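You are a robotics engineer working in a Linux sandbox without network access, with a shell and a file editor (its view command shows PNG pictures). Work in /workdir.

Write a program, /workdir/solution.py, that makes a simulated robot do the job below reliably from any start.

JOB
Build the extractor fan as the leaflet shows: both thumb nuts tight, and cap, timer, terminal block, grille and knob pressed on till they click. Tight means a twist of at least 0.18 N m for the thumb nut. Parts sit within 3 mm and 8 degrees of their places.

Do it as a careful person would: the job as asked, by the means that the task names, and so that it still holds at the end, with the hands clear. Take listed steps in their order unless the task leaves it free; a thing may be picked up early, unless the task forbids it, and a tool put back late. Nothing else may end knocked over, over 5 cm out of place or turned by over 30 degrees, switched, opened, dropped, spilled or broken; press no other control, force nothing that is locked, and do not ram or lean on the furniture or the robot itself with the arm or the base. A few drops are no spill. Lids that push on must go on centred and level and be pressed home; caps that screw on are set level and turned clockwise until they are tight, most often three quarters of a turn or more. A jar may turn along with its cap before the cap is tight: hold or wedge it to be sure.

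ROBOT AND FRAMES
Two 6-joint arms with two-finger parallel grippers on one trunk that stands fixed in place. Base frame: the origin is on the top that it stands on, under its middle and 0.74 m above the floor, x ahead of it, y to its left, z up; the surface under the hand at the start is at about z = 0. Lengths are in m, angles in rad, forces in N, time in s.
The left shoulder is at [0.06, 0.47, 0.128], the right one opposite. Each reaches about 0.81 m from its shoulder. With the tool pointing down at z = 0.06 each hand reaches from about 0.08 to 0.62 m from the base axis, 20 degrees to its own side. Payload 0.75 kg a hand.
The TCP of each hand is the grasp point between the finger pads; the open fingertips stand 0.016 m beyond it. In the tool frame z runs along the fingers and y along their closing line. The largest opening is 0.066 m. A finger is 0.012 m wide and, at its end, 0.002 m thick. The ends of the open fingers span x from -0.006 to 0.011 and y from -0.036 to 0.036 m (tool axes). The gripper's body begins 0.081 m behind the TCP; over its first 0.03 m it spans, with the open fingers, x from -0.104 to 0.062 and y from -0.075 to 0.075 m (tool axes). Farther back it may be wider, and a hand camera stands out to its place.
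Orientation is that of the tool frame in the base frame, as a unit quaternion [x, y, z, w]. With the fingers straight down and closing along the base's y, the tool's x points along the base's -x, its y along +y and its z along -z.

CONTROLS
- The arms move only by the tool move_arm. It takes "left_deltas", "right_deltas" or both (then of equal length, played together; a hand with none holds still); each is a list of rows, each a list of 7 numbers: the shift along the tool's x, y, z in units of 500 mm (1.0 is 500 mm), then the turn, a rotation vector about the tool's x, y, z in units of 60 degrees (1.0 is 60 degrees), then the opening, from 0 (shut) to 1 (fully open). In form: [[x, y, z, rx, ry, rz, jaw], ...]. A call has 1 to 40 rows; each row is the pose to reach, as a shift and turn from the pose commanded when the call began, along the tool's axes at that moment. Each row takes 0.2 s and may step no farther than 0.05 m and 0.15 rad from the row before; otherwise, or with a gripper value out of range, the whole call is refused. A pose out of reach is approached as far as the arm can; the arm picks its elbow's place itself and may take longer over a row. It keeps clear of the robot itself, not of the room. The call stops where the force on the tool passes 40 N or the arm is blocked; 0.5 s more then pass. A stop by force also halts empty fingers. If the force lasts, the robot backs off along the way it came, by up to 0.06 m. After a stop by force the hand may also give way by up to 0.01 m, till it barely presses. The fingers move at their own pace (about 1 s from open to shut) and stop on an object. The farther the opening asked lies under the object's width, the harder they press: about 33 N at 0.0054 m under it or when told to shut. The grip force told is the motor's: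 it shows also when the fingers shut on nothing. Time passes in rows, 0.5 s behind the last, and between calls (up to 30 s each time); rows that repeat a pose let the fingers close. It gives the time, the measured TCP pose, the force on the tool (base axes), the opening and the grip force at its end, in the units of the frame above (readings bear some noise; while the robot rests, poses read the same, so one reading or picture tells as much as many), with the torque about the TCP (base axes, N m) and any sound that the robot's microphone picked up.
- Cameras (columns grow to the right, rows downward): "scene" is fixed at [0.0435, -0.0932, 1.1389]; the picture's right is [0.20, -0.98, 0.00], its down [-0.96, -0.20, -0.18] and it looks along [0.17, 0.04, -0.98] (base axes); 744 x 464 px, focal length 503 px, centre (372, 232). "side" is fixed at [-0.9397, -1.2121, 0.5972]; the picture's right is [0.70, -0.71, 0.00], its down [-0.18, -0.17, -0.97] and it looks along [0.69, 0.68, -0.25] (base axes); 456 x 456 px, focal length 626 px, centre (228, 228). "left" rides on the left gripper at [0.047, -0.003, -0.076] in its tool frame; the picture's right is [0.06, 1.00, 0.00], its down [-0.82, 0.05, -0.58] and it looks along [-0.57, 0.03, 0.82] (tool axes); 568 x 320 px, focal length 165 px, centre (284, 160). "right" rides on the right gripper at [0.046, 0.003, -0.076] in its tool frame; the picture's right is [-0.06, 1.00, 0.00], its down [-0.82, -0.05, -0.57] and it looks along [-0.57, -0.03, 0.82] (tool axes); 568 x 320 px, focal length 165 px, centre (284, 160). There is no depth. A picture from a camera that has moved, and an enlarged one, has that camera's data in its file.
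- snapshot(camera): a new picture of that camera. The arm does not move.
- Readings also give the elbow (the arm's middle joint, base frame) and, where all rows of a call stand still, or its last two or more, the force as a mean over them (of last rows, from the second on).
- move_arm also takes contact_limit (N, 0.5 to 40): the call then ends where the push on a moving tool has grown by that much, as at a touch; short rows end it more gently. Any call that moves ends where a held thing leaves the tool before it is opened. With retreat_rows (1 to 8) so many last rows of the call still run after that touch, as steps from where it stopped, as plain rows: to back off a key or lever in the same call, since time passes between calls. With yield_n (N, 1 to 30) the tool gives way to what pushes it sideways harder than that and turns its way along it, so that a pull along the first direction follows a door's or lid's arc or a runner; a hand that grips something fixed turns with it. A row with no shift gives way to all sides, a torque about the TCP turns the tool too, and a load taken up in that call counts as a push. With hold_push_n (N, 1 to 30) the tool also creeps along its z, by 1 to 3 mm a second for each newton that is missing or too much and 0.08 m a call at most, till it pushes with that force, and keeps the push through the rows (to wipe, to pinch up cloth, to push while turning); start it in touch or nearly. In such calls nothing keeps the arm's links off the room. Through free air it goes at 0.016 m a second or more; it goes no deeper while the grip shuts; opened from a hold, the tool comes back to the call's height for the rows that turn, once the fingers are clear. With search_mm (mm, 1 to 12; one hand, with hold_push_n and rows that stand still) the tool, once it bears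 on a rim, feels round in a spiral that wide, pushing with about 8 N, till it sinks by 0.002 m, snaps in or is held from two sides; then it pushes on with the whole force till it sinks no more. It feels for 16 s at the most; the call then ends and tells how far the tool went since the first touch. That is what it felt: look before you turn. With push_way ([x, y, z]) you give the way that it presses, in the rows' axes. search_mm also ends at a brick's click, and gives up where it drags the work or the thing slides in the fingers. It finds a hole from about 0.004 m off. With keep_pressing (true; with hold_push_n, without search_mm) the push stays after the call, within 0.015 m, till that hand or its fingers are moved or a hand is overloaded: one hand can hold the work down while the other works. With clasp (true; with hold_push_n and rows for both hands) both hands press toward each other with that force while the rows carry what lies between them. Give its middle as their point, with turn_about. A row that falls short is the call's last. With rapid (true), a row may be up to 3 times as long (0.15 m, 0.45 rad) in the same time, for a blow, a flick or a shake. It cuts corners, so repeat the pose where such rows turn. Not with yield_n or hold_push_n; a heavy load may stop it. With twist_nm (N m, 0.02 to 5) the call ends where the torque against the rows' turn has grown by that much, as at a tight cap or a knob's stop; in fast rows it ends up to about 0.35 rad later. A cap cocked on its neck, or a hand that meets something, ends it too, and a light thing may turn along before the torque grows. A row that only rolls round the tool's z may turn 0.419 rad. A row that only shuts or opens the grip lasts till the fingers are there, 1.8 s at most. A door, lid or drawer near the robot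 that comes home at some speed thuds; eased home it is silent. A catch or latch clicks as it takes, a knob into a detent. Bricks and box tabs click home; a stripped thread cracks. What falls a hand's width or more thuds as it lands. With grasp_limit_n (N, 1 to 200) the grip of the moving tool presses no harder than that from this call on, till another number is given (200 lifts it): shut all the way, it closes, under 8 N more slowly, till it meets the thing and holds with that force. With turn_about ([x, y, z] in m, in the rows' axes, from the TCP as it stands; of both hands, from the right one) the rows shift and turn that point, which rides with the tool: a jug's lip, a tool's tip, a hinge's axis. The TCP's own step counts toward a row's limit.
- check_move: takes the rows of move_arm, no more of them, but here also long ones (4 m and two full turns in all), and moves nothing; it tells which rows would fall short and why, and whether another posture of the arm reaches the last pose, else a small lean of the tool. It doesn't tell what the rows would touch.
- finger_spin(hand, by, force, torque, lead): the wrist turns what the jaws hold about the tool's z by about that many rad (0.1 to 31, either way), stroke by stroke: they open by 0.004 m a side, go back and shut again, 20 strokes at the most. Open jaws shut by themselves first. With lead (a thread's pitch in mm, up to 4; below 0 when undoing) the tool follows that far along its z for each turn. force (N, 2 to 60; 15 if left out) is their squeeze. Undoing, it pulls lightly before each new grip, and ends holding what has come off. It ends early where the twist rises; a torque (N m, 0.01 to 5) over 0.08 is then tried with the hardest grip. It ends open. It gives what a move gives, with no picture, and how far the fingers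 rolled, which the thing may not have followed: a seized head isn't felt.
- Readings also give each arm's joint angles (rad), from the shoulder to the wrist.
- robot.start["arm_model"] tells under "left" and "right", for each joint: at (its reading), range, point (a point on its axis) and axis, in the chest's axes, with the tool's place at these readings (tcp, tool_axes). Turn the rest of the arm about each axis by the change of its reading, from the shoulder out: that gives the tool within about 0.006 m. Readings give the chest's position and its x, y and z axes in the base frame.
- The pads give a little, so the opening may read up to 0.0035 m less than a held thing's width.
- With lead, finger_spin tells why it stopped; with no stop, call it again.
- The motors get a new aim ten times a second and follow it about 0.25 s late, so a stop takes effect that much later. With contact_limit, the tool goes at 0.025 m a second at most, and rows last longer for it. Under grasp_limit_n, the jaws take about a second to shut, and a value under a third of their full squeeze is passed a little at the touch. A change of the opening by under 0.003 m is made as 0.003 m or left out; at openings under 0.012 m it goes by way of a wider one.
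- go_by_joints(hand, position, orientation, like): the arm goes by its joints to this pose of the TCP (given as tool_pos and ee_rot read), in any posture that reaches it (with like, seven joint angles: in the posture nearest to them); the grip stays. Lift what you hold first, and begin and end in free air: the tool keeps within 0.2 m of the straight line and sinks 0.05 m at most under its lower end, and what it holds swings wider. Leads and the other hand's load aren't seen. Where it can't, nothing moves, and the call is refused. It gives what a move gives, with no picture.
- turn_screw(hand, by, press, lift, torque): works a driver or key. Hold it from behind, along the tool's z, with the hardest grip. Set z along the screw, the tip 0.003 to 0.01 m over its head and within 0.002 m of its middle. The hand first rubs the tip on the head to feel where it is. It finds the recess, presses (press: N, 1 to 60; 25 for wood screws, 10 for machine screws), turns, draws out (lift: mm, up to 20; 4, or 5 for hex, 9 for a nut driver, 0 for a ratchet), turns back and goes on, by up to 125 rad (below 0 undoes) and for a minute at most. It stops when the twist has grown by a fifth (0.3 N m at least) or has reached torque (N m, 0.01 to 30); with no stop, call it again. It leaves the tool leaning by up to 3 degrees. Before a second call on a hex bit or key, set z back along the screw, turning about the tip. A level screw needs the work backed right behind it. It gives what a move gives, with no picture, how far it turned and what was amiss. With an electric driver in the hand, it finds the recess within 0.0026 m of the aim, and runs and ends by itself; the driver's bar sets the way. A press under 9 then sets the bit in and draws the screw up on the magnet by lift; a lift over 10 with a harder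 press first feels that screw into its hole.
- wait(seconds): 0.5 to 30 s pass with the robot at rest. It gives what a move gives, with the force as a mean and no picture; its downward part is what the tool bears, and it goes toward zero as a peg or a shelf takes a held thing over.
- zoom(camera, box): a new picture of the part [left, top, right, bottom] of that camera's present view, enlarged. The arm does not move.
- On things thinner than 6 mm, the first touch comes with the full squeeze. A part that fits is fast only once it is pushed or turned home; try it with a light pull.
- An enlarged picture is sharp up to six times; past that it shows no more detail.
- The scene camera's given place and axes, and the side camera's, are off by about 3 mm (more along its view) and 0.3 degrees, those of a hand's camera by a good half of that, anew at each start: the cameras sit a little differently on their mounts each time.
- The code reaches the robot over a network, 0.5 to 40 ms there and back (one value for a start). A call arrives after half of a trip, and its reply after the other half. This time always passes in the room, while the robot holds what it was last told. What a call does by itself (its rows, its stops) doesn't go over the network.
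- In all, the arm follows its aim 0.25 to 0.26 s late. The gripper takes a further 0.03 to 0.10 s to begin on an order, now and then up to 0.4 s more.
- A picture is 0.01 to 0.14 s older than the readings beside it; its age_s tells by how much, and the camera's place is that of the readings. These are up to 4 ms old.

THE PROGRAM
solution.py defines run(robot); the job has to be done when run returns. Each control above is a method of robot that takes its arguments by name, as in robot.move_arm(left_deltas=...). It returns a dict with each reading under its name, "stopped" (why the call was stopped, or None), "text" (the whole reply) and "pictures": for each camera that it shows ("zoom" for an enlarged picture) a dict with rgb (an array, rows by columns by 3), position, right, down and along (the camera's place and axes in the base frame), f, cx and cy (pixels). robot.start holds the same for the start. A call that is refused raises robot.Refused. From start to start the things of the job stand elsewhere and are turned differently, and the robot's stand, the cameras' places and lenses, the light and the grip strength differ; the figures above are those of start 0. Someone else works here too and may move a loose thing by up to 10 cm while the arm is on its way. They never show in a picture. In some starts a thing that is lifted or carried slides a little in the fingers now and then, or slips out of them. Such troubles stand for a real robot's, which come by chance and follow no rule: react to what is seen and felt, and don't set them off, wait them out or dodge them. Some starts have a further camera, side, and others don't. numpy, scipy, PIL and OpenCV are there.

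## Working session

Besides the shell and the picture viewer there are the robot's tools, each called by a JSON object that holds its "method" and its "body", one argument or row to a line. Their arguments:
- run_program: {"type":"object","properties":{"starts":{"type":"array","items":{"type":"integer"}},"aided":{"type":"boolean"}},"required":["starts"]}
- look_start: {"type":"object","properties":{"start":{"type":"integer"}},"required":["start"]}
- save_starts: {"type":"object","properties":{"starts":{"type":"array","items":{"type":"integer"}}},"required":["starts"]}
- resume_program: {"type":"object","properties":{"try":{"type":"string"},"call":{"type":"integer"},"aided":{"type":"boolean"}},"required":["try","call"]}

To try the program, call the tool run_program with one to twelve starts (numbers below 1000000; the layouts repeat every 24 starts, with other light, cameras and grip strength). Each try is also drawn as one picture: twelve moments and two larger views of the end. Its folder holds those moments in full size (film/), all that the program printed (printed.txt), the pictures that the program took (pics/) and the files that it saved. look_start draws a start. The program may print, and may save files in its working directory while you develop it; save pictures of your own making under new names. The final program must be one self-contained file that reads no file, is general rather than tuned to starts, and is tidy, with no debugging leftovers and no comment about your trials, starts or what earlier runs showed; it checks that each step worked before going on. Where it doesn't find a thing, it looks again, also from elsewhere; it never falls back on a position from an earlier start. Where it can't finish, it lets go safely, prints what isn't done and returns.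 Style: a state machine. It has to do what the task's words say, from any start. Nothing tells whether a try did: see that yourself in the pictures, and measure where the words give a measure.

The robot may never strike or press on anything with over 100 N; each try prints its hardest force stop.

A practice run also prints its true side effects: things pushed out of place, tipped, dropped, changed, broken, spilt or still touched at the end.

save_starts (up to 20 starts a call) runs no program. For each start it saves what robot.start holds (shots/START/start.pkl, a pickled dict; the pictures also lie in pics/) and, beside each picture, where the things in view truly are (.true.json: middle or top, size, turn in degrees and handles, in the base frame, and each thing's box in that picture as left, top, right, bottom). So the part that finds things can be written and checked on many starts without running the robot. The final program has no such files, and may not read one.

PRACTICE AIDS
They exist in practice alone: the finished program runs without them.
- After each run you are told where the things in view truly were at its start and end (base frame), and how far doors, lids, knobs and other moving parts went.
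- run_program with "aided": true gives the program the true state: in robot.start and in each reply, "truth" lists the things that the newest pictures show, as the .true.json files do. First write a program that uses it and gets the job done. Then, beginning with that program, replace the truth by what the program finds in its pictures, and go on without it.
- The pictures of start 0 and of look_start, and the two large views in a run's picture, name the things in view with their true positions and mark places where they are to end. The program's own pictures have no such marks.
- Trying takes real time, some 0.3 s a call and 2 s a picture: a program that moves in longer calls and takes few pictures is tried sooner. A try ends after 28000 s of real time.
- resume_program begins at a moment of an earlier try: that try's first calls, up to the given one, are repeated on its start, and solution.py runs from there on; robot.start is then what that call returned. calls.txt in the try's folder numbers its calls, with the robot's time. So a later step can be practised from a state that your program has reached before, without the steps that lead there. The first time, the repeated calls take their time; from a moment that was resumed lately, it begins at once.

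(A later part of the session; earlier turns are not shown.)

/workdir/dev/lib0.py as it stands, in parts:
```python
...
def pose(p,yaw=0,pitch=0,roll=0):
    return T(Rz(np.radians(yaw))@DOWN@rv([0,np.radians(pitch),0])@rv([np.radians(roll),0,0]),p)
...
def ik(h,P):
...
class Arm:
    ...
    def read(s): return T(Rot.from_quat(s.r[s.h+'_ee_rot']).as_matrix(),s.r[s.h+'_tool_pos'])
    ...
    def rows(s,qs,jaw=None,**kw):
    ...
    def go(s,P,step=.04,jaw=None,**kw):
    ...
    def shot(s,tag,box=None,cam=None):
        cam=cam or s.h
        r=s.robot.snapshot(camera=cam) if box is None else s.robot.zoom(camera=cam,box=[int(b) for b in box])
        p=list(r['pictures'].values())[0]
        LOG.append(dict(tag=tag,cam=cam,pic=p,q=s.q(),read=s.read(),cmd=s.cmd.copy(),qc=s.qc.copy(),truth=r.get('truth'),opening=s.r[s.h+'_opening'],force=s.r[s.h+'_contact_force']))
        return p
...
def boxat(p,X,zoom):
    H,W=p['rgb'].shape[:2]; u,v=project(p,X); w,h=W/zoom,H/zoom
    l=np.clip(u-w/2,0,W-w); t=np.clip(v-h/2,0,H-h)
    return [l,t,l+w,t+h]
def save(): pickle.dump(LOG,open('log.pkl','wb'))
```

View /tmp/a.png

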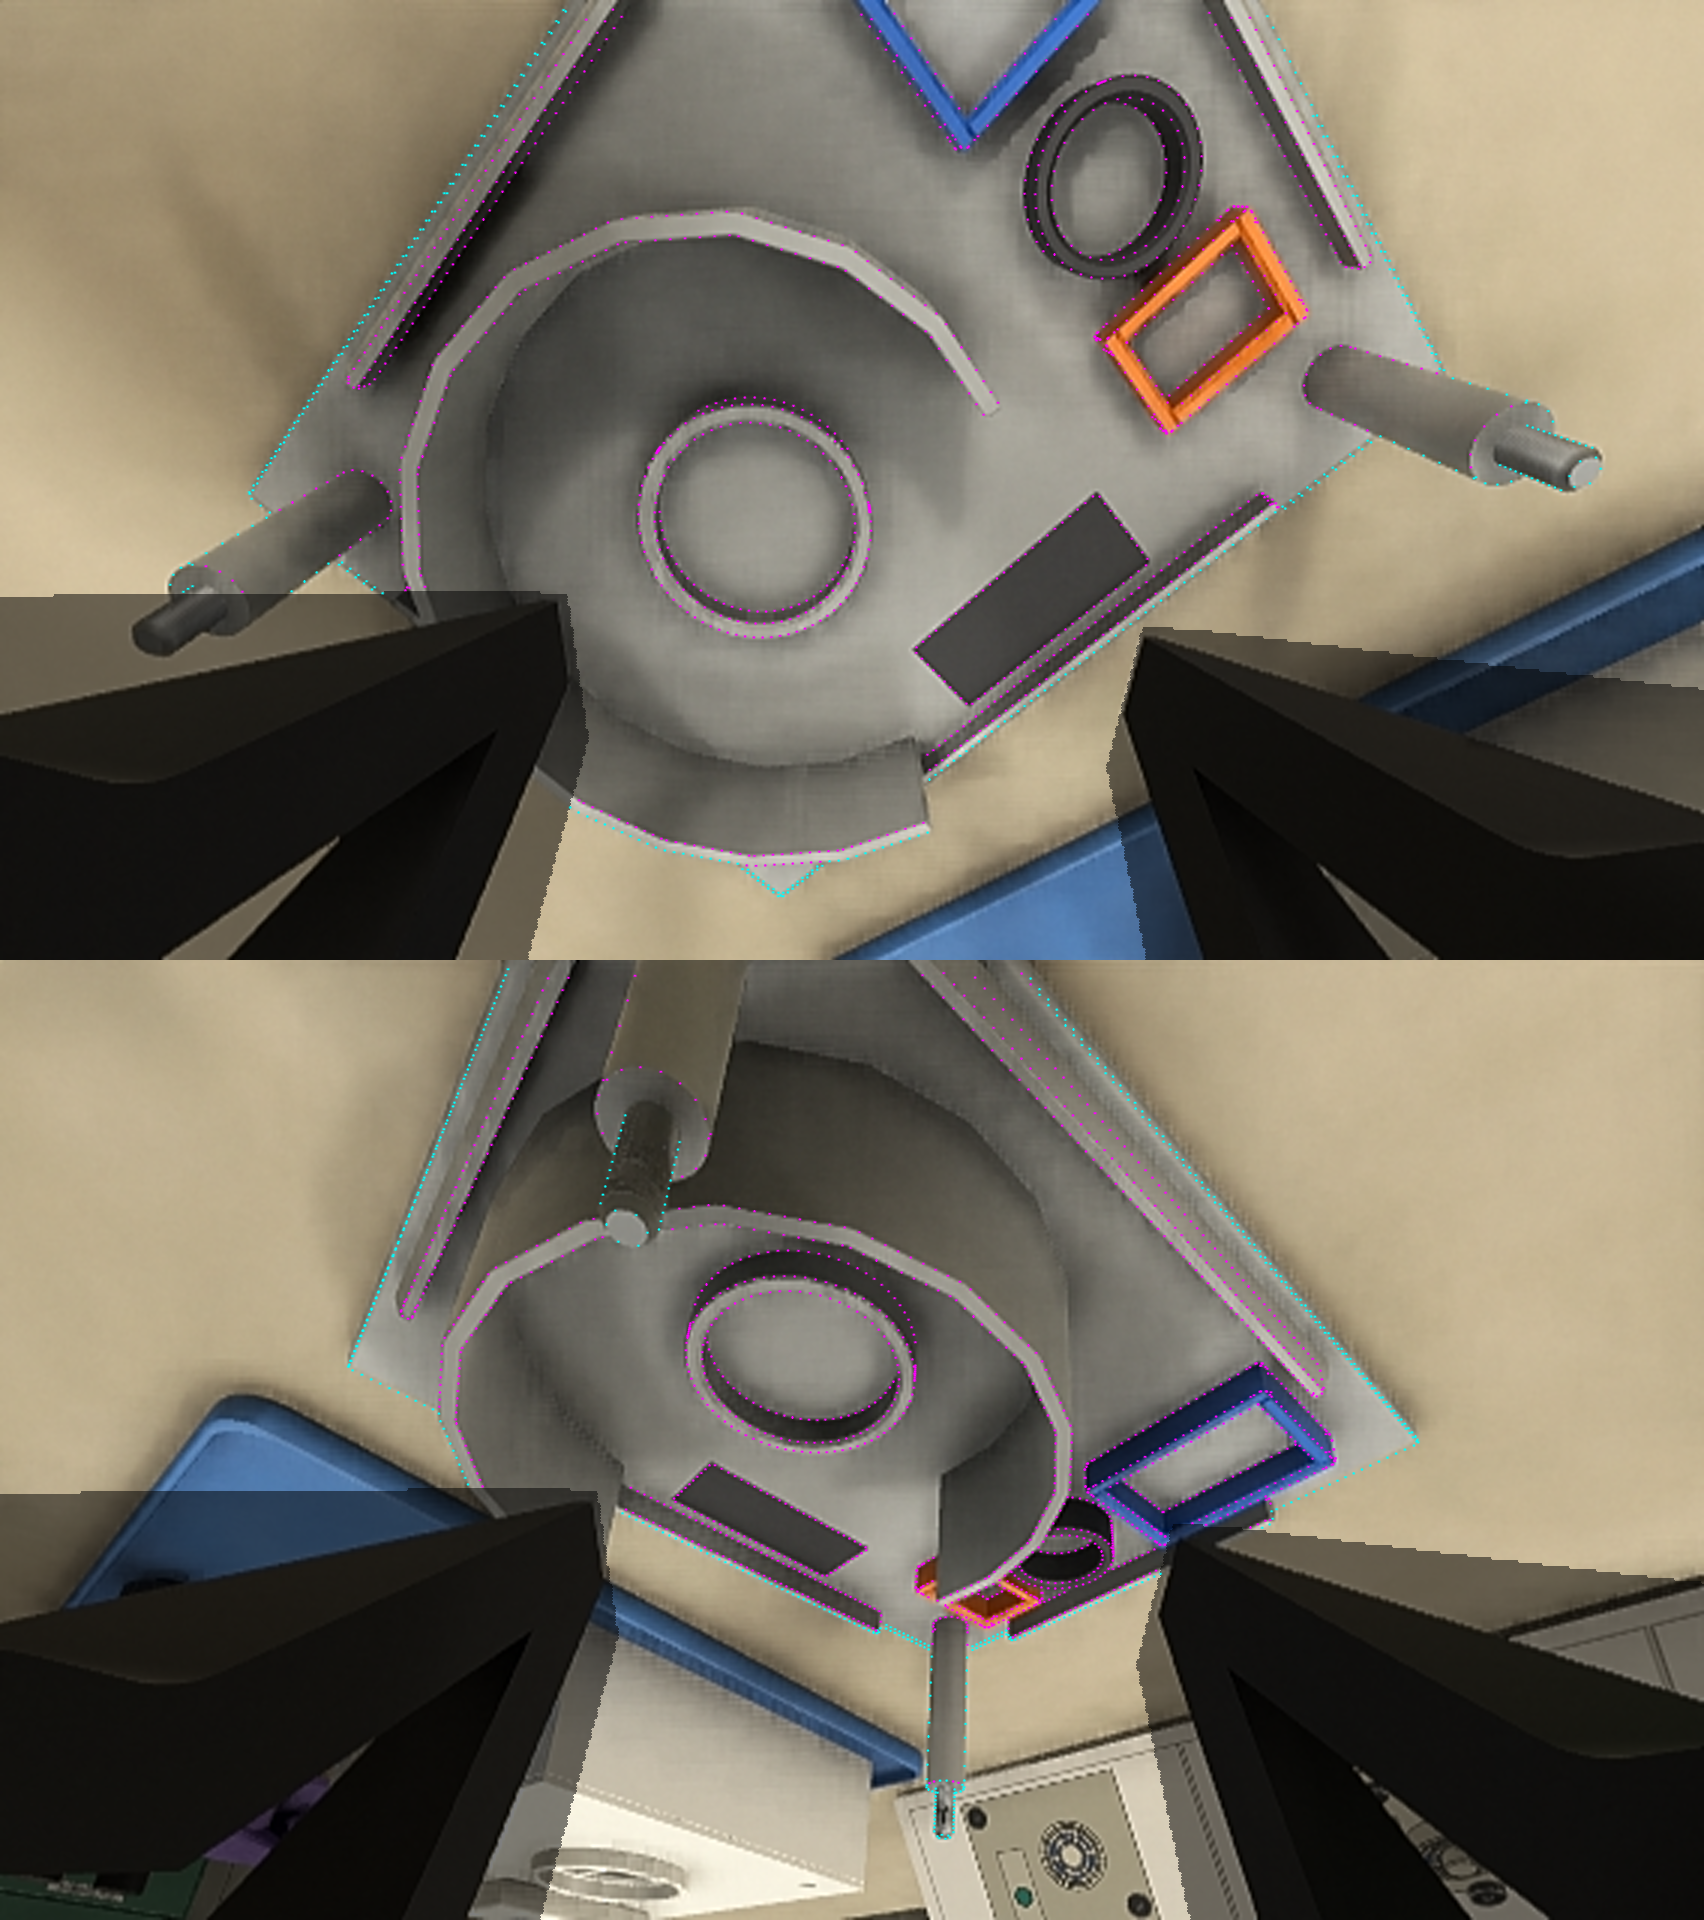

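```bash
cd /workdir/dev; cat > e2.py <<'EOF'
CALLS=[]
def rec(A,tag):
    CALLS.append(dict(h=A.h,tag=tag,qc=A.qc.copy(),q=A.q(),read=A.read(),F=np.r_[A.r[A.h+'_contact_force'],A.r[A.h+'_torque']],t=A.r['t']))
def run(robot):
    rng=np.random.default_rng(1)
    L=Arm(robot,'left'); R=Arm(robot,'right')
    tr={t['name']:np.array(t['centre']) for t in robot.start['truth']}
    sc=robot.start['pictures']['scene']
    c=tr['fan back plate']
    L.shot('scene plate',boxat(sc,c,3.5),'scene')
    for A in (L,R):
        home=A.cmd
        A.go(pose([.3,.25 if A is L else -.2,.25],-30 if A is L else 30))
        n=0
        while n<(36 if A is L else 24):
            yaw=rng.uniform(-180,180); pitch=rng.uniform(-20,20)*(n%2); roll=rng.uniform(-20,20)*(n%2)
            z=rng.uniform(.14,.24); P=pose([0,0,z],yaw,pitch,roll)
            d=P[:3,:3]@[-.25+rng.uniform(-.3,.3),rng.uniform(-.5,.5),1]; cam=P[:3,:3]@[.047,0,-.076]+[0,0,z]
            hit=cam+d*(-cam[2]/d[2]); P[:2,3]=c[:2]-hit[:2]
            q=ik(A.h,P)
            if q is None or P[0,3]>.42 or P[0,3]<.2 or abs(q[5])>2.8 or q[4]<.5: continue
            n+=1
            A.go(P); rec(A,'go')
            if n%3:
                amp=np.array([.012,.03,.02,.02,.02,.02])
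                A.rows([q+amp*(-1)**(k//(n%3))*(1-k/20) for k in range(20)]+[q]); rec(A,'dither%d'%(n%3))
            else: A.rows([q]*2); rec(A,'still')
            p=A.shot('plate'); A.shot('platez',boxat(p,c-[0,0,.03],1.8))
        A.go(pose([.3,.25 if A is L else -.2,.25],-30 if A is L else 30)); A.go(home)
    save(); pickle.dump(CALLS,open('calls.pkl','wb'))
EOF
cat lib0.py e2.py > ../solution.py
```

```text
(no output)
```

{"method": "run_program", "body": {
  "starts": [0,3,6,14],
  "aided": true
}}

```text
start 0: the program crashed; ended at 112 s after 70 calls; force stops 0; side effects: none; picture: runs/006_start0/film.png
truly, at the start (base frame, m): fan back plate middle [0.322, 0.075, 0.04], turned 5.0 degrees; fan motor middle [0.426, 0.293, 0.03], turned 31.0 degrees; impeller middle [0.403, 0.413, 0.014], turned -90.0 degrees; capacitor middle [0.168, 0.257, 0.019], turned 132.0 degrees; fan hood middle [0.396, -0.184, 0.047], turned -95.0 degrees; filter pad middle [0.249, -0.237, 0.013], turned -95.0 degrees; spinner cap middle [0.33, 0.251, 0.011], turned 60.0 degrees; timer module middle [0.315, 0.317, 0.017], turned -70.0 degrees; terminal block middle [0.258, 0.25, 0.012], turned -20.0 degrees; thumb nut middle [0.15, -0.171, 0.008], turned 99.0 degrees; thumb nut middle [0.224, -0.176, 0.012], turned -31.0 degrees; round grille middle [0.279, 0.421, 0.022], turned -90.0 degrees; timer knob middle [0.196, 0.423, 0.007], turned 125.0 degrees; purple face cloth middle [0.347, -0.433, 0.018], its own corners [[0.353, -0.424, 0.003], [0.462, -0.379, 0.003], [0.301, -0.505, 0.003], [0.203, -0.389, 0.004]], 34% lying open; bathroom cleaner spray middle [0.437, -0.722, 0.25], turned -8.0 degrees; green parts tray middle [0.345, 0.355,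 0.006], turned -90.0 degrees
truly, at the end (base frame, m): fan back plate middle [0.322, 0.075, 0.04], turned 5.0 degrees; fan motor middle [0.426, 0.293, 0.03], turned 31.0 degrees; impeller middle [0.403, 0.413, 0.014], turned -90.0 degrees; capacitor middle [0.168, 0.257, 0.019], turned 132.0 degrees; fan hood middle [0.396, -0.184, 0.047], turned -95.0 degrees; filter pad middle [0.249, -0.237, 0.013], turned -95.0 degrees; spinner cap middle [0.33, 0.251, 0.011], turned 60.0 degrees; timer module middle [0.315, 0.317, 0.017], turned -70.0 degrees; terminal block middle [0.258, 0.25, 0.012], turned -20.0 degrees; thumb nut middle [0.15, -0.171, 0.008], turned 99.0 degrees; thumb nut middle [0.224, -0.176, 0.012], turned -31.0 degrees; round grille middle [0.279, 0.421, 0.022], turned -90.0 degrees; timer knob middle [0.196, 0.423, 0.007], turned 125.0 degrees; purple face cloth middle [0.347, -0.433, 0.018], its own corners [[0.353, -0.424, 0.003], [0.462, -0.379, 0.003], [0.301, -0.505, 0.003], [0.203, -0.389, 0.004]], 34% lying open; green parts tray middle [0.345, 0.355, 0.006], turned -90.0 degrees; bathroom cleaner spray middle [0.437, -0.722, 0.25], turned -8.0 degrees
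Traceback (most recent call last):
  File "solution.py", line 110, in run
    A.rows([q+amp*(-1)**(k//(n%3))*(1-k/20) for k in range(20)]+[q]); rec(A,'dither%d'%(n%3))
    ~~~~~~^^^^^^^^^^^^^^^^^^^^^^^^^^^^^^^^^^^^^^^^^^^^^^^^^^^^^^^^^^
  File "solution.py", line 51, in rows
    s.r=s.robot.move_arm(**{s.h+'_deltas':[[float(x) for x in r] for r in rows]},**kw)
        ~~~~~~~~~~~~~~~~^^^^^^^^^^^^^^^^^^^^^^^^^^^^^^^^^^^^^^^^^^^^^^^^^^^^^^^^^^^^^^
Refused: row 2 steps farther than a row can; nothing moved

start 3: the program crashed; ended at 353 s after 215 calls; force stops 0; side effects: none; picture: runs/006_start3/film.png
truly, at the start (base frame, m): fan back plate middle [0.264, 0.093, 0.04], turned -156.0 degrees; fan motor middle [0.414, 0.3, 0.03], turned -94.0 degrees; impeller middle [0.406, 0.434, 0.014], turned -94.0 degrees; capacitor middle [0.168, 0.351, 0.019], turned 52.0 degrees; fan hood middle [0.409, -0.171, 0.047], turned -90.0 degrees; filter pad middle [0.267, -0.236, 0.013], turned -90.0 degrees; spinner cap middle [0.363, 0.354, 0.011], turned -94.0 degrees; timer module middle [0.305, 0.303, 0.017], turned -68.0 degrees; terminal block middle [0.169, 0.284, 0.008], turned -37.0 degrees; thumb nut middle [0.179, -0.072, 0.008], turned -89.0 degrees; thumb nut middle [0.189, -0.149, 0.008], turned -49.0 degrees; round grille middle [0.283, 0.45, 0.022], turned -94.0 degrees; timer knob middle [0.313, 0.362, 0.011], turned -94.0 degrees; purple face cloth middle [0.347, -0.433, 0.018], its own corners [[0.353, -0.424, 0.003], [0.462, -0.379, 0.003], [0.301, -0.505, 0.003], [0.203, -0.389, 0.004]], 34% lying open; bathroom cleaner spray middle [0.437, -0.722, 0.25], turned -8.0 degrees; sanitiser spray middle [0.308, -0.731, 0.25], turned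 -5.0 degrees
truly, at the end (base frame, m): fan back plate middle [0.264, 0.093, 0.04], turned -156.0 degrees; fan motor middle [0.414, 0.3, 0.03], turned -94.0 degrees; impeller middle [0.406, 0.434, 0.014], turned -94.0 degrees; capacitor middle [0.168, 0.351, 0.019], turned 52.0 degrees; fan hood middle [0.409, -0.171, 0.047], turned -90.0 degrees; filter pad middle [0.267, -0.236, 0.013], turned -90.0 degrees; spinner cap middle [0.363, 0.354, 0.011], turned -94.0 degrees; timer module middle [0.305, 0.303, 0.017], turned -68.0 degrees; terminal block middle [0.169, 0.284, 0.008], turned -37.0 degrees; thumb nut middle [0.179, -0.072, 0.008], turned -89.0 degrees; thumb nut middle [0.189, -0.149, 0.008], turned -49.0 degrees; round grille middle [0.283, 0.45, 0.022], turned -94.0 degrees; timer knob middle [0.313, 0.362, 0.011], turned -94.0 degrees; green parts tray middle [0.345, 0.38, 0.006], turned -94.0 degrees; blue parts tray middle [0.359, -0.171, 0.006], turned -90.0 degrees; leaflet middle [0.625, 0.09, 0.133], turned -90.0 degrees
Traceback (most recent call last):
  File "solution.py", line 110, in run
    A.rows([q+amp*(-1)**(k//(n%3))*(1-k/20) for k in range(20)]+[q]); rec(A,'dither%d'%(n%3))
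    ~~~~~~^^^^^^^^^^^^^^^^^^^^^^^^^^^^^^^^^^^^^^^^^^^^^^^^^^^^^^^^^^
  File "solution.py", line 51, in rows
    s.r=s.robot.move_arm(**{s.h+'_deltas':[[float(x) for x in r] for r in rows]},**kw)
        ~~~~~~~~~~~~~~~~^^^^^^^^^^^^^^^^^^^^^^^^^^^^^^^^^^^^^^^^^^^^^^^^^^^^^^^^^^^^^^
Refused: row 3 steps farther than a row can; nothing moved

start 6: the program crashed; ended at 206 s after 123 calls; force stops 0; side effects: none; picture: runs/006_start6/film.png
truly, at the start (base frame, m): fan back plate middle [0.357, 0.142, 0.04], turned 19.0 degrees; fan motor middle [0.42, 0.33, 0.03], turned -90.0 degrees; impeller middle [0.418, 0.48, 0.014], turned -125.0 degrees; capacitor middle [0.265, 0.32, 0.023], turned -90.0 degrees; fan hood middle [0.408, -0.116, 0.047], turned -87.0 degrees; filter pad middle [0.27, -0.19, 0.013], turned -87.0 degrees; spinner cap middle [0.364, 0.353, 0.011], turned 0.0 degrees; timer module middle [0.313, 0.334, 0.017], turned -18.0 degrees; terminal block middle [0.169, 0.376, 0.008], turned 24.0 degrees; thumb nut middle [0.187, -0.153, 0.008], turned -41.0 degrees; thumb nut middle [0.165, -0.038, 0.008], turned -161.0 degrees; round grille middle [0.279, 0.471, 0.022], turned -90.0 degrees; timer knob middle [0.315, 0.385, 0.011], turned -90.0 degrees; bathroom cleaner spray middle [0.437, -0.672, 0.25], turned -8.0 degrees; purple face cloth middle [0.347, -0.383, 0.018], its own corners [[0.353, -0.374, 0.003], [0.462, -0.329, 0.003], [0.301, -0.455, 0.003], [0.203, -0.339, 0.004]], 34% lying open; sanitiser spray middle [0.308, -0.681, 0.25], turned -5.0 degrees
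truly, at the end (base frame, m): fan back plate middle [0.357, 0.142, 0.04], turned 19.0 degrees; fan motor middle [0.42, 0.33, 0.03], turned -90.0 degrees; impeller middle [0.418, 0.48, 0.014], turned -125.0 degrees; capacitor middle [0.265, 0.32, 0.023], turned -90.0 degrees; fan hood middle [0.408, -0.116, 0.047], turned -87.0 degrees; filter pad middle [0.27, -0.19, 0.013], turned -87.0 degrees; spinner cap middle [0.364, 0.353, 0.011], turned 0.0 degrees; timer module middle [0.313, 0.334, 0.017], turned -18.0 degrees; terminal block middle [0.169, 0.376, 0.008], turned 24.0 degrees; thumb nut middle [0.187, -0.153, 0.008], turned -41.0 degrees; thumb nut middle [0.165, -0.038, 0.008], turned -161.0 degrees; round grille middle [0.279, 0.471, 0.022], turned -90.0 degrees; bathroom cleaner spray middle [0.437, -0.672, 0.25], turned -8.0 degrees; purple face cloth middle [0.347, -0.383, 0.018], its own corners [[0.353, -0.374, 0.003], [0.462, -0.329, 0.003], [0.301, -0.455, 0.003], [0.203, -0.339, 0.004]], 34% lying open; sanitiser spray middle [0.308, -0.681, 0.25], turned -5.0 degrees; glass cleaner spray middle [0.178, -0.69, 0.25], turned -6.0 degrees
Traceback (most recent call last):
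  File "solution.py", line 110, in run
    A.rows([q+amp*(-1)**(k//(n%3))*(1-k/20) for k in range(20)]+[q]); rec(A,'dither%d'%(n%3))
    ~~~~~~^^^^^^^^^^^^^^^^^^^^^^^^^^^^^^^^^^^^^^^^^^^^^^^^^^^^^^^^^^
  File "solution.py", line 51, in rows
    s.r=s.robot.move_arm(**{s.h+'_deltas':[[float(x) for x in r] for r in rows]},**kw)
        ~~~~~~~~~~~~~~~~^^^^^^^^^^^^^^^^^^^^^^^^^^^^^^^^^^^^^^^^^^^^^^^^^^^^^^^^^^^^^^
Refused: row 2 steps farther than a row can; nothing moved

start 14: the program crashed; ended at 26 s after 17 calls; force stops 0; side effects: none; picture: runs/006_start14/film.png
truly, at the start (base frame, m): fan back plate middle [0.299, 0.087, 0.04], turned 94.0 degrees; fan motor middle [0.431, 0.288, 0.03], turned -89.0 degrees; impeller middle [0.412, 0.421, 0.014], turned -89.0 degrees; capacitor middle [0.276, 0.277, 0.023], turned -89.0 degrees; fan hood middle [0.408, -0.173, 0.047], turned -89.0 degrees; filter pad middle [0.268, -0.241, 0.013], turned -89.0 degrees; spinner cap middle [0.426, 0.348, 0.011], turned 171.0 degrees; timer module middle [0.351, 0.278, 0.02], turned -89.0 degrees; terminal block middle [0.26, 0.316, 0.012], turned 42.0 degrees; thumb nut middle [0.296, -0.082, 0.012], turned -84.0 degrees; thumb nut middle [0.187, -0.067, 0.008], turned 102.0 degrees; round grille middle [0.288, 0.428, 0.022], turned -89.0 degrees; timer knob middle [0.32, 0.355, 0.011], turned 90.0 degrees; purple face cloth middle [0.347, -0.433, 0.018], its own corners [[0.353, -0.424, 0.003], [0.462, -0.379, 0.003], [0.301, -0.505, 0.003], [0.203, -0.389, 0.004]], 34% lying open; bathroom cleaner spray middle [0.437, -0.722, 0.25], turned -8.0 degrees; green parts tray middle [0.355, 0.363, 0.006], turned -89.0 degrees
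truly, at the end (base frame, m): fan back plate middle [0.299, 0.087, 0.04], turned 94.0 degrees; fan motor middle [0.431, 0.288, 0.03], turned -89.0 degrees; impeller middle [0.412, 0.421, 0.014], turned -89.0 degrees; capacitor middle [0.276, 0.277, 0.023], turned -89.0 degrees; fan hood middle [0.408, -0.173, 0.047], turned -89.0 degrees; filter pad middle [0.268, -0.241, 0.013], turned -89.0 degrees; spinner cap middle [0.426, 0.348, 0.011], turned 171.0 degrees; timer module middle [0.351, 0.278, 0.02], turned -89.0 degrees; terminal block middle [0.26, 0.316, 0.012], turned 42.0 degrees; thumb nut middle [0.296, -0.082, 0.012], turned -84.0 degrees; thumb nut middle [0.187, -0.067, 0.008], turned 102.0 degrees; round grille middle [0.288, 0.428, 0.022], turned -89.0 degrees; timer knob middle [0.32, 0.355, 0.011], turned 90.0 degrees; purple face cloth middle [0.347, -0.433, 0.018], its own corners [[0.353, -0.424, 0.003], [0.462, -0.379, 0.003], [0.301, -0.505, 0.003], [0.203, -0.389, 0.004]], 34% lying open; bathroom cleaner spray middle [0.437, -0.722, 0.25], turned -8.0 degrees; blue parts tray middle [0.358, -0.174, 0.006], turned -89.0 degrees
Traceback (most recent call last):
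  File "solution.py", line 110, in run
    A.rows([q+amp*(-1)**(k//(n%3))*(1-k/20) for k in range(20)]+[q]); rec(A,'dither%d'%(n%3))
    ~~~~~~^^^^^^^^^^^^^^^^^^^^^^^^^^^^^^^^^^^^^^^^^^^^^^^^^^^^^^^^^^
  File "solution.py", line 51, in rows
    s.r=s.robot.move_arm(**{s.h+'_deltas':[[float(x) for x in r] for r in rows]},**kw)
        ~~~~~~~~~~~~~~~~^^^^^^^^^^^^^^^^^^^^^^^^^^^^^^^^^^^^^^^^^^^^^^^^^^^^^^^^^^^^^^
Refused: row 2 steps farther than a row can; nothing moved
```

```bash
cd /workdir; cat runs/006*/printed.txt | head
```

```text
Traceback (most recent call last):
  File "solution.py", line 110, in run
    A.rows([q+amp*(-1)**(k//(n%3))*(1-k/20) for k in range(20)]+[q]); rec(A,'dither%d'%(n%3))
    ~~~~~~^^^^^^^^^^^^^^^^^^^^^^^^^^^^^^^^^^^^^^^^^^^^^^^^^^^^^^^^^^
  File "solution.py", line 51, in rows
    s.r=s.robot.move_arm(**{s.h+'_deltas':[[float(x) for x in r] for r in rows]},**kw)
```

```bash
cd /workdir; ls . dev runs; cat dev/lib0.py; cat dev/e2.py
```

```text
.:
dev
pics
runs
shots
solution.py
start0

dev:
ba.py
e1.py
e2.py
geo.py
lib0.py
mont.py
ortho.py
t1.py
t2.py
vis0.py

runs:
002_start0
003_start0
004_start0
005_start0
005_start3
005_start5
006_start0
006_start14
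006_start3
006_start6
import numpy as np, time, pickle
from scipy.spatial.transform import Rotation as Rot
np.set_printoptions(precision=4,suppress=True,linewidth=200)
def T(R=None,p=(0,0,0)):
    M=np.eye(4); 
    if R is not None: M[:3,:3]=R
    M[:3,3]=p; return M
def rv(v): return Rot.from_rotvec(v).as_matrix()
def Rz(a): c,s=np.cos(a),np.sin(a); return np.array([[c,-s,0],[s,c,0],[0,0,1.]])
def Ry(a): c,s=np.cos(a),np.sin(a); return np.array([[c,0,s],[0,1.,0],[-s,0,c]])
DOWN=np.diag([-1.,1,-1])
def pose(p,yaw=0,pitch=0,roll=0):
    return T(Rz(np.radians(yaw))@DOWN@rv([0,np.radians(pitch),0])@rv([np.radians(roll),0,0]),p)
LOG=[]
LO=np.array([-3.054,-1.815,.035,-3.054,-1.83,-3.054]); HI=np.array([3.054,1.22,3.106,3.054,2.199,3.054])
def frames(h,q):
    s=-1 if h=='left' else 1
    sh=np.array([.06,-s*.47,.128])
    R1=Rz(s*q[0]); R2=R1@Ry(q[1]); e=sh+R2@[.05955,0,.3]; R3=R2@Ry(q[2]); w=e+R3@[0,0,.3]
    R4=R3@Rz(s*q[3]); R5=R4@Ry(q[4]); R6=R5@Rz(s*q[5])
    ax=np.array([s*R1[:,2],R1[:,1],R1[:,1],s*R3[:,2],R4[:,1],s*R5[:,2]]); pt=np.array([sh,sh,e,w,w,w])
    return T(R6,w+.2*R6[:,2]),ax,pt
def fk(h,q): return frames(h,q)[0]
def jac(h,q):
    M,ax,pt=frames(h,q); return np.vstack([np.cross(ax,M[:3,3]-pt).T,ax.T])
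def ik(h,P):
    s=-1 if h=='left' else 1
    w=P[:3,3]-.2*P[:3,2]-[.06,-s*.47,.128]
    a=np.arctan2(w[1],w[0]); r=np.hypot(w[0],w[1]); d=np.hypot(r,w[2]); L=np.hypot(.05955,.3); o=np.arctan2(.05955,.3)
    if d>L+.3-1e-3: return None
    b=np.arccos((L*L+d*d-.09)/(2*L*d)); g=np.arccos((L*L+.09-d*d)/(2*L*.3))
    q2=np.arctan2(r,w[2])-b-o; q3=np.pi-g+o
    W=(Rz(a)@Ry(q2+q3)).T@P[:3,:3]
    q5=np.arccos(np.clip(W[2,2],-1,1)); q4=np.arctan2(W[1,2],W[0,2]); q6=np.arctan2(W[2,1],-W[2,0])
    q=np.array([s*a,q2,q3,s*q4,q5,s*q6])
    return q if (q>LO).all() and (q<HI).all() else None
DB=np.array([.006,.018,.012,.012,.012,.008])
class Arm:
    def __init__(s,robot,h):
        s.robot=robot; s.h=h; s.r=robot.start; s.qc=s.q(); s.jaw=1.
    @property
    def cmd(s): return fk(s.h,s.qc)
    def read(s): return T(Rot.from_quat(s.r[s.h+'_ee_rot']).as_matrix(),s.r[s.h+'_tool_pos'])
    def q(s): return np.array(s.r[s.h+'_joint angles'])[[0,1,3,4,5,6]]
    def rows(s,qs,jaw=None,**kw):
        if jaw is not None: s.jaw=jaw
        inv=np.linalg.inv(s.cmd); rows=[]
        for q in qs:
            D=inv@fk(s.h,q)
            rows.append([*(D[:3,3]/.5),*(Rot.from_matrix(D[:3,:3]).as_rotvec()/(np.pi/3)),s.jaw])
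        s.r=s.robot.move_arm(**{s.h+'_deltas':[[float(x) for x in r] for r in rows]},**kw)
        s.qc=np.array(qs[-1]).copy()
        extra=[l for l in s.r['text'].split('\n') if not l.startswith(('left_','right_','chest','t:','left joints','right joints'))]
        if extra: print('EXTRA',extra)
        return s.r
    def go(s,P,step=.04,jaw=None,**kw):
        q1=ik(s.h,P)
        if q1 is None: print('no ik',P[:3,3]); return None
        q0=s.qc.copy(); A=s.cmd; n=1
        while True:
            qs=[]
            for k in range(1,n+1):
                Q=fk(s.h,q0+(q1-q0)*k/n); Q[:3,3]=A[:3,3]+(P[:3,3]-A[:3,3])*k/n
                q=ik(s.h,Q); qs.append(q if q is not None else q0+(q1-q0)*k/n)
            Ps=[A]+[fk(s.h,q) for q in qs]
            if all(np.linalg.norm(a[:3,3]-b[:3,3])<step and Rot.from_matrix(a[:3,:3].T@b[:3,:3]).magnitude()<.14 for a,b in zip(Ps,Ps[1:])): break
            n+=1
            if n>100: print('no path'); return None
        for k in range(0,n,20): s.rows(qs[k:k+20],jaw,**kw)
        return s.r
    def shot(s,tag,box=None,cam=None):
        cam=cam or s.h
        r=s.robot.snapshot(camera=cam) if box is None else s.robot.zoom(camera=cam,box=[int(b) for b in box])
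        p=list(r['pictures'].values())[0]
        LOG.append(dict(tag=tag,cam=cam,pic=p,q=s.q(),read=s.read(),cmd=s.cmd.copy(),qc=s.qc.copy(),truth=r.get('truth'),opening=s.r[s.h+'_opening'],force=s.r[s.h+'_contact_force']))
        return p
def project(p,X):
    d=np.asarray(X)-p['position']; z=d@p['along']
    return np.stack([p['cx']+p['f']*(d@p['right'])/z,p['cy']+p['f']*(d@p['down'])/z],-1)
def boxat(p,X,zoom):
    H,W=p['rgb'].shape[:2]; u,v=project(p,X); w,h=W/zoom,H/zoom
    l=np.clip(u-w/2,0,W-w); t=np.clip(v-h/2,0,H-h)
    return [l,t,l+w,t+h]
def save(): pickle.dump(LOG,open('log.pkl','wb'))
CALLS=[]
def rec(A,tag):
    CALLS.append(dict(h=A.h,tag=tag,qc=A.qc.copy(),q=A.q(),read=A.read(),F=np.r_[A.r[A.h+'_contact_force'],A.r[A.h+'_torque']],t=A.r['t']))
def run(robot):
    rng=np.random.default_rng(1)
    L=Arm(robot,'left'); R=Arm(robot,'right')
    tr={t['name']:np.array(t['centre']) for t in robot.start['truth']}
    sc=robot.start['pictures']['scene']
    c=tr['fan back plate']
    L.shot('scene plate',boxat(sc,c,3.5),'scene')
    for A in (L,R):
        home=A.cmd
        A.go(pose([.3,.25 if A is L else -.2,.25],-30 if A is L else 30))
        n=0
        while n<(36 if A is L else 24):
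            yaw=rng.uniform(-180,180); pitch=rng.uniform(-20,20)*(n%2); roll=rng.uniform(-20,20)*(n%2)
            z=rng.uniform(.14,.24); P=pose([0,0,z],yaw,pitch,roll)
            d=P[:3,:3]@[-.25+rng.uniform(-.3,.3),rng.uniform(-.5,.5),1]; cam=P[:3,:3]@[.047,0,-.076]+[0,0,z]
            hit=cam+d*(-cam[2]/d[2]); P[:2,3]=c[:2]-hit[:2]
            q=ik(A.h,P)
            if q is None or P[0,3]>.42 or P[0,3]<.2 or abs(q[5])>2.8 or q[4]<.5: continue
            n+=1
            A.go(P); rec(A,'go')
            if n%3:
                amp=np.array([.012,.03,.02,.02,.02,.02])
                A.rows([q+amp*(-1)**(k//(n%3))*(1-k/20) for k in range(20)]+[q]); rec(A,'dither%d'%(n%3))
            else: A.rows([q]*2); rec(A,'still')
            p=A.shot('plate'); A.shot('platez',boxat(p,c-[0,0,.03],1.8))
        A.go(pose([.3,.25 if A is L else -.2,.25],-30 if A is L else 30)); A.go(home)
    save(); pickle.dump(CALLS,open('calls.pkl','wb'))
```

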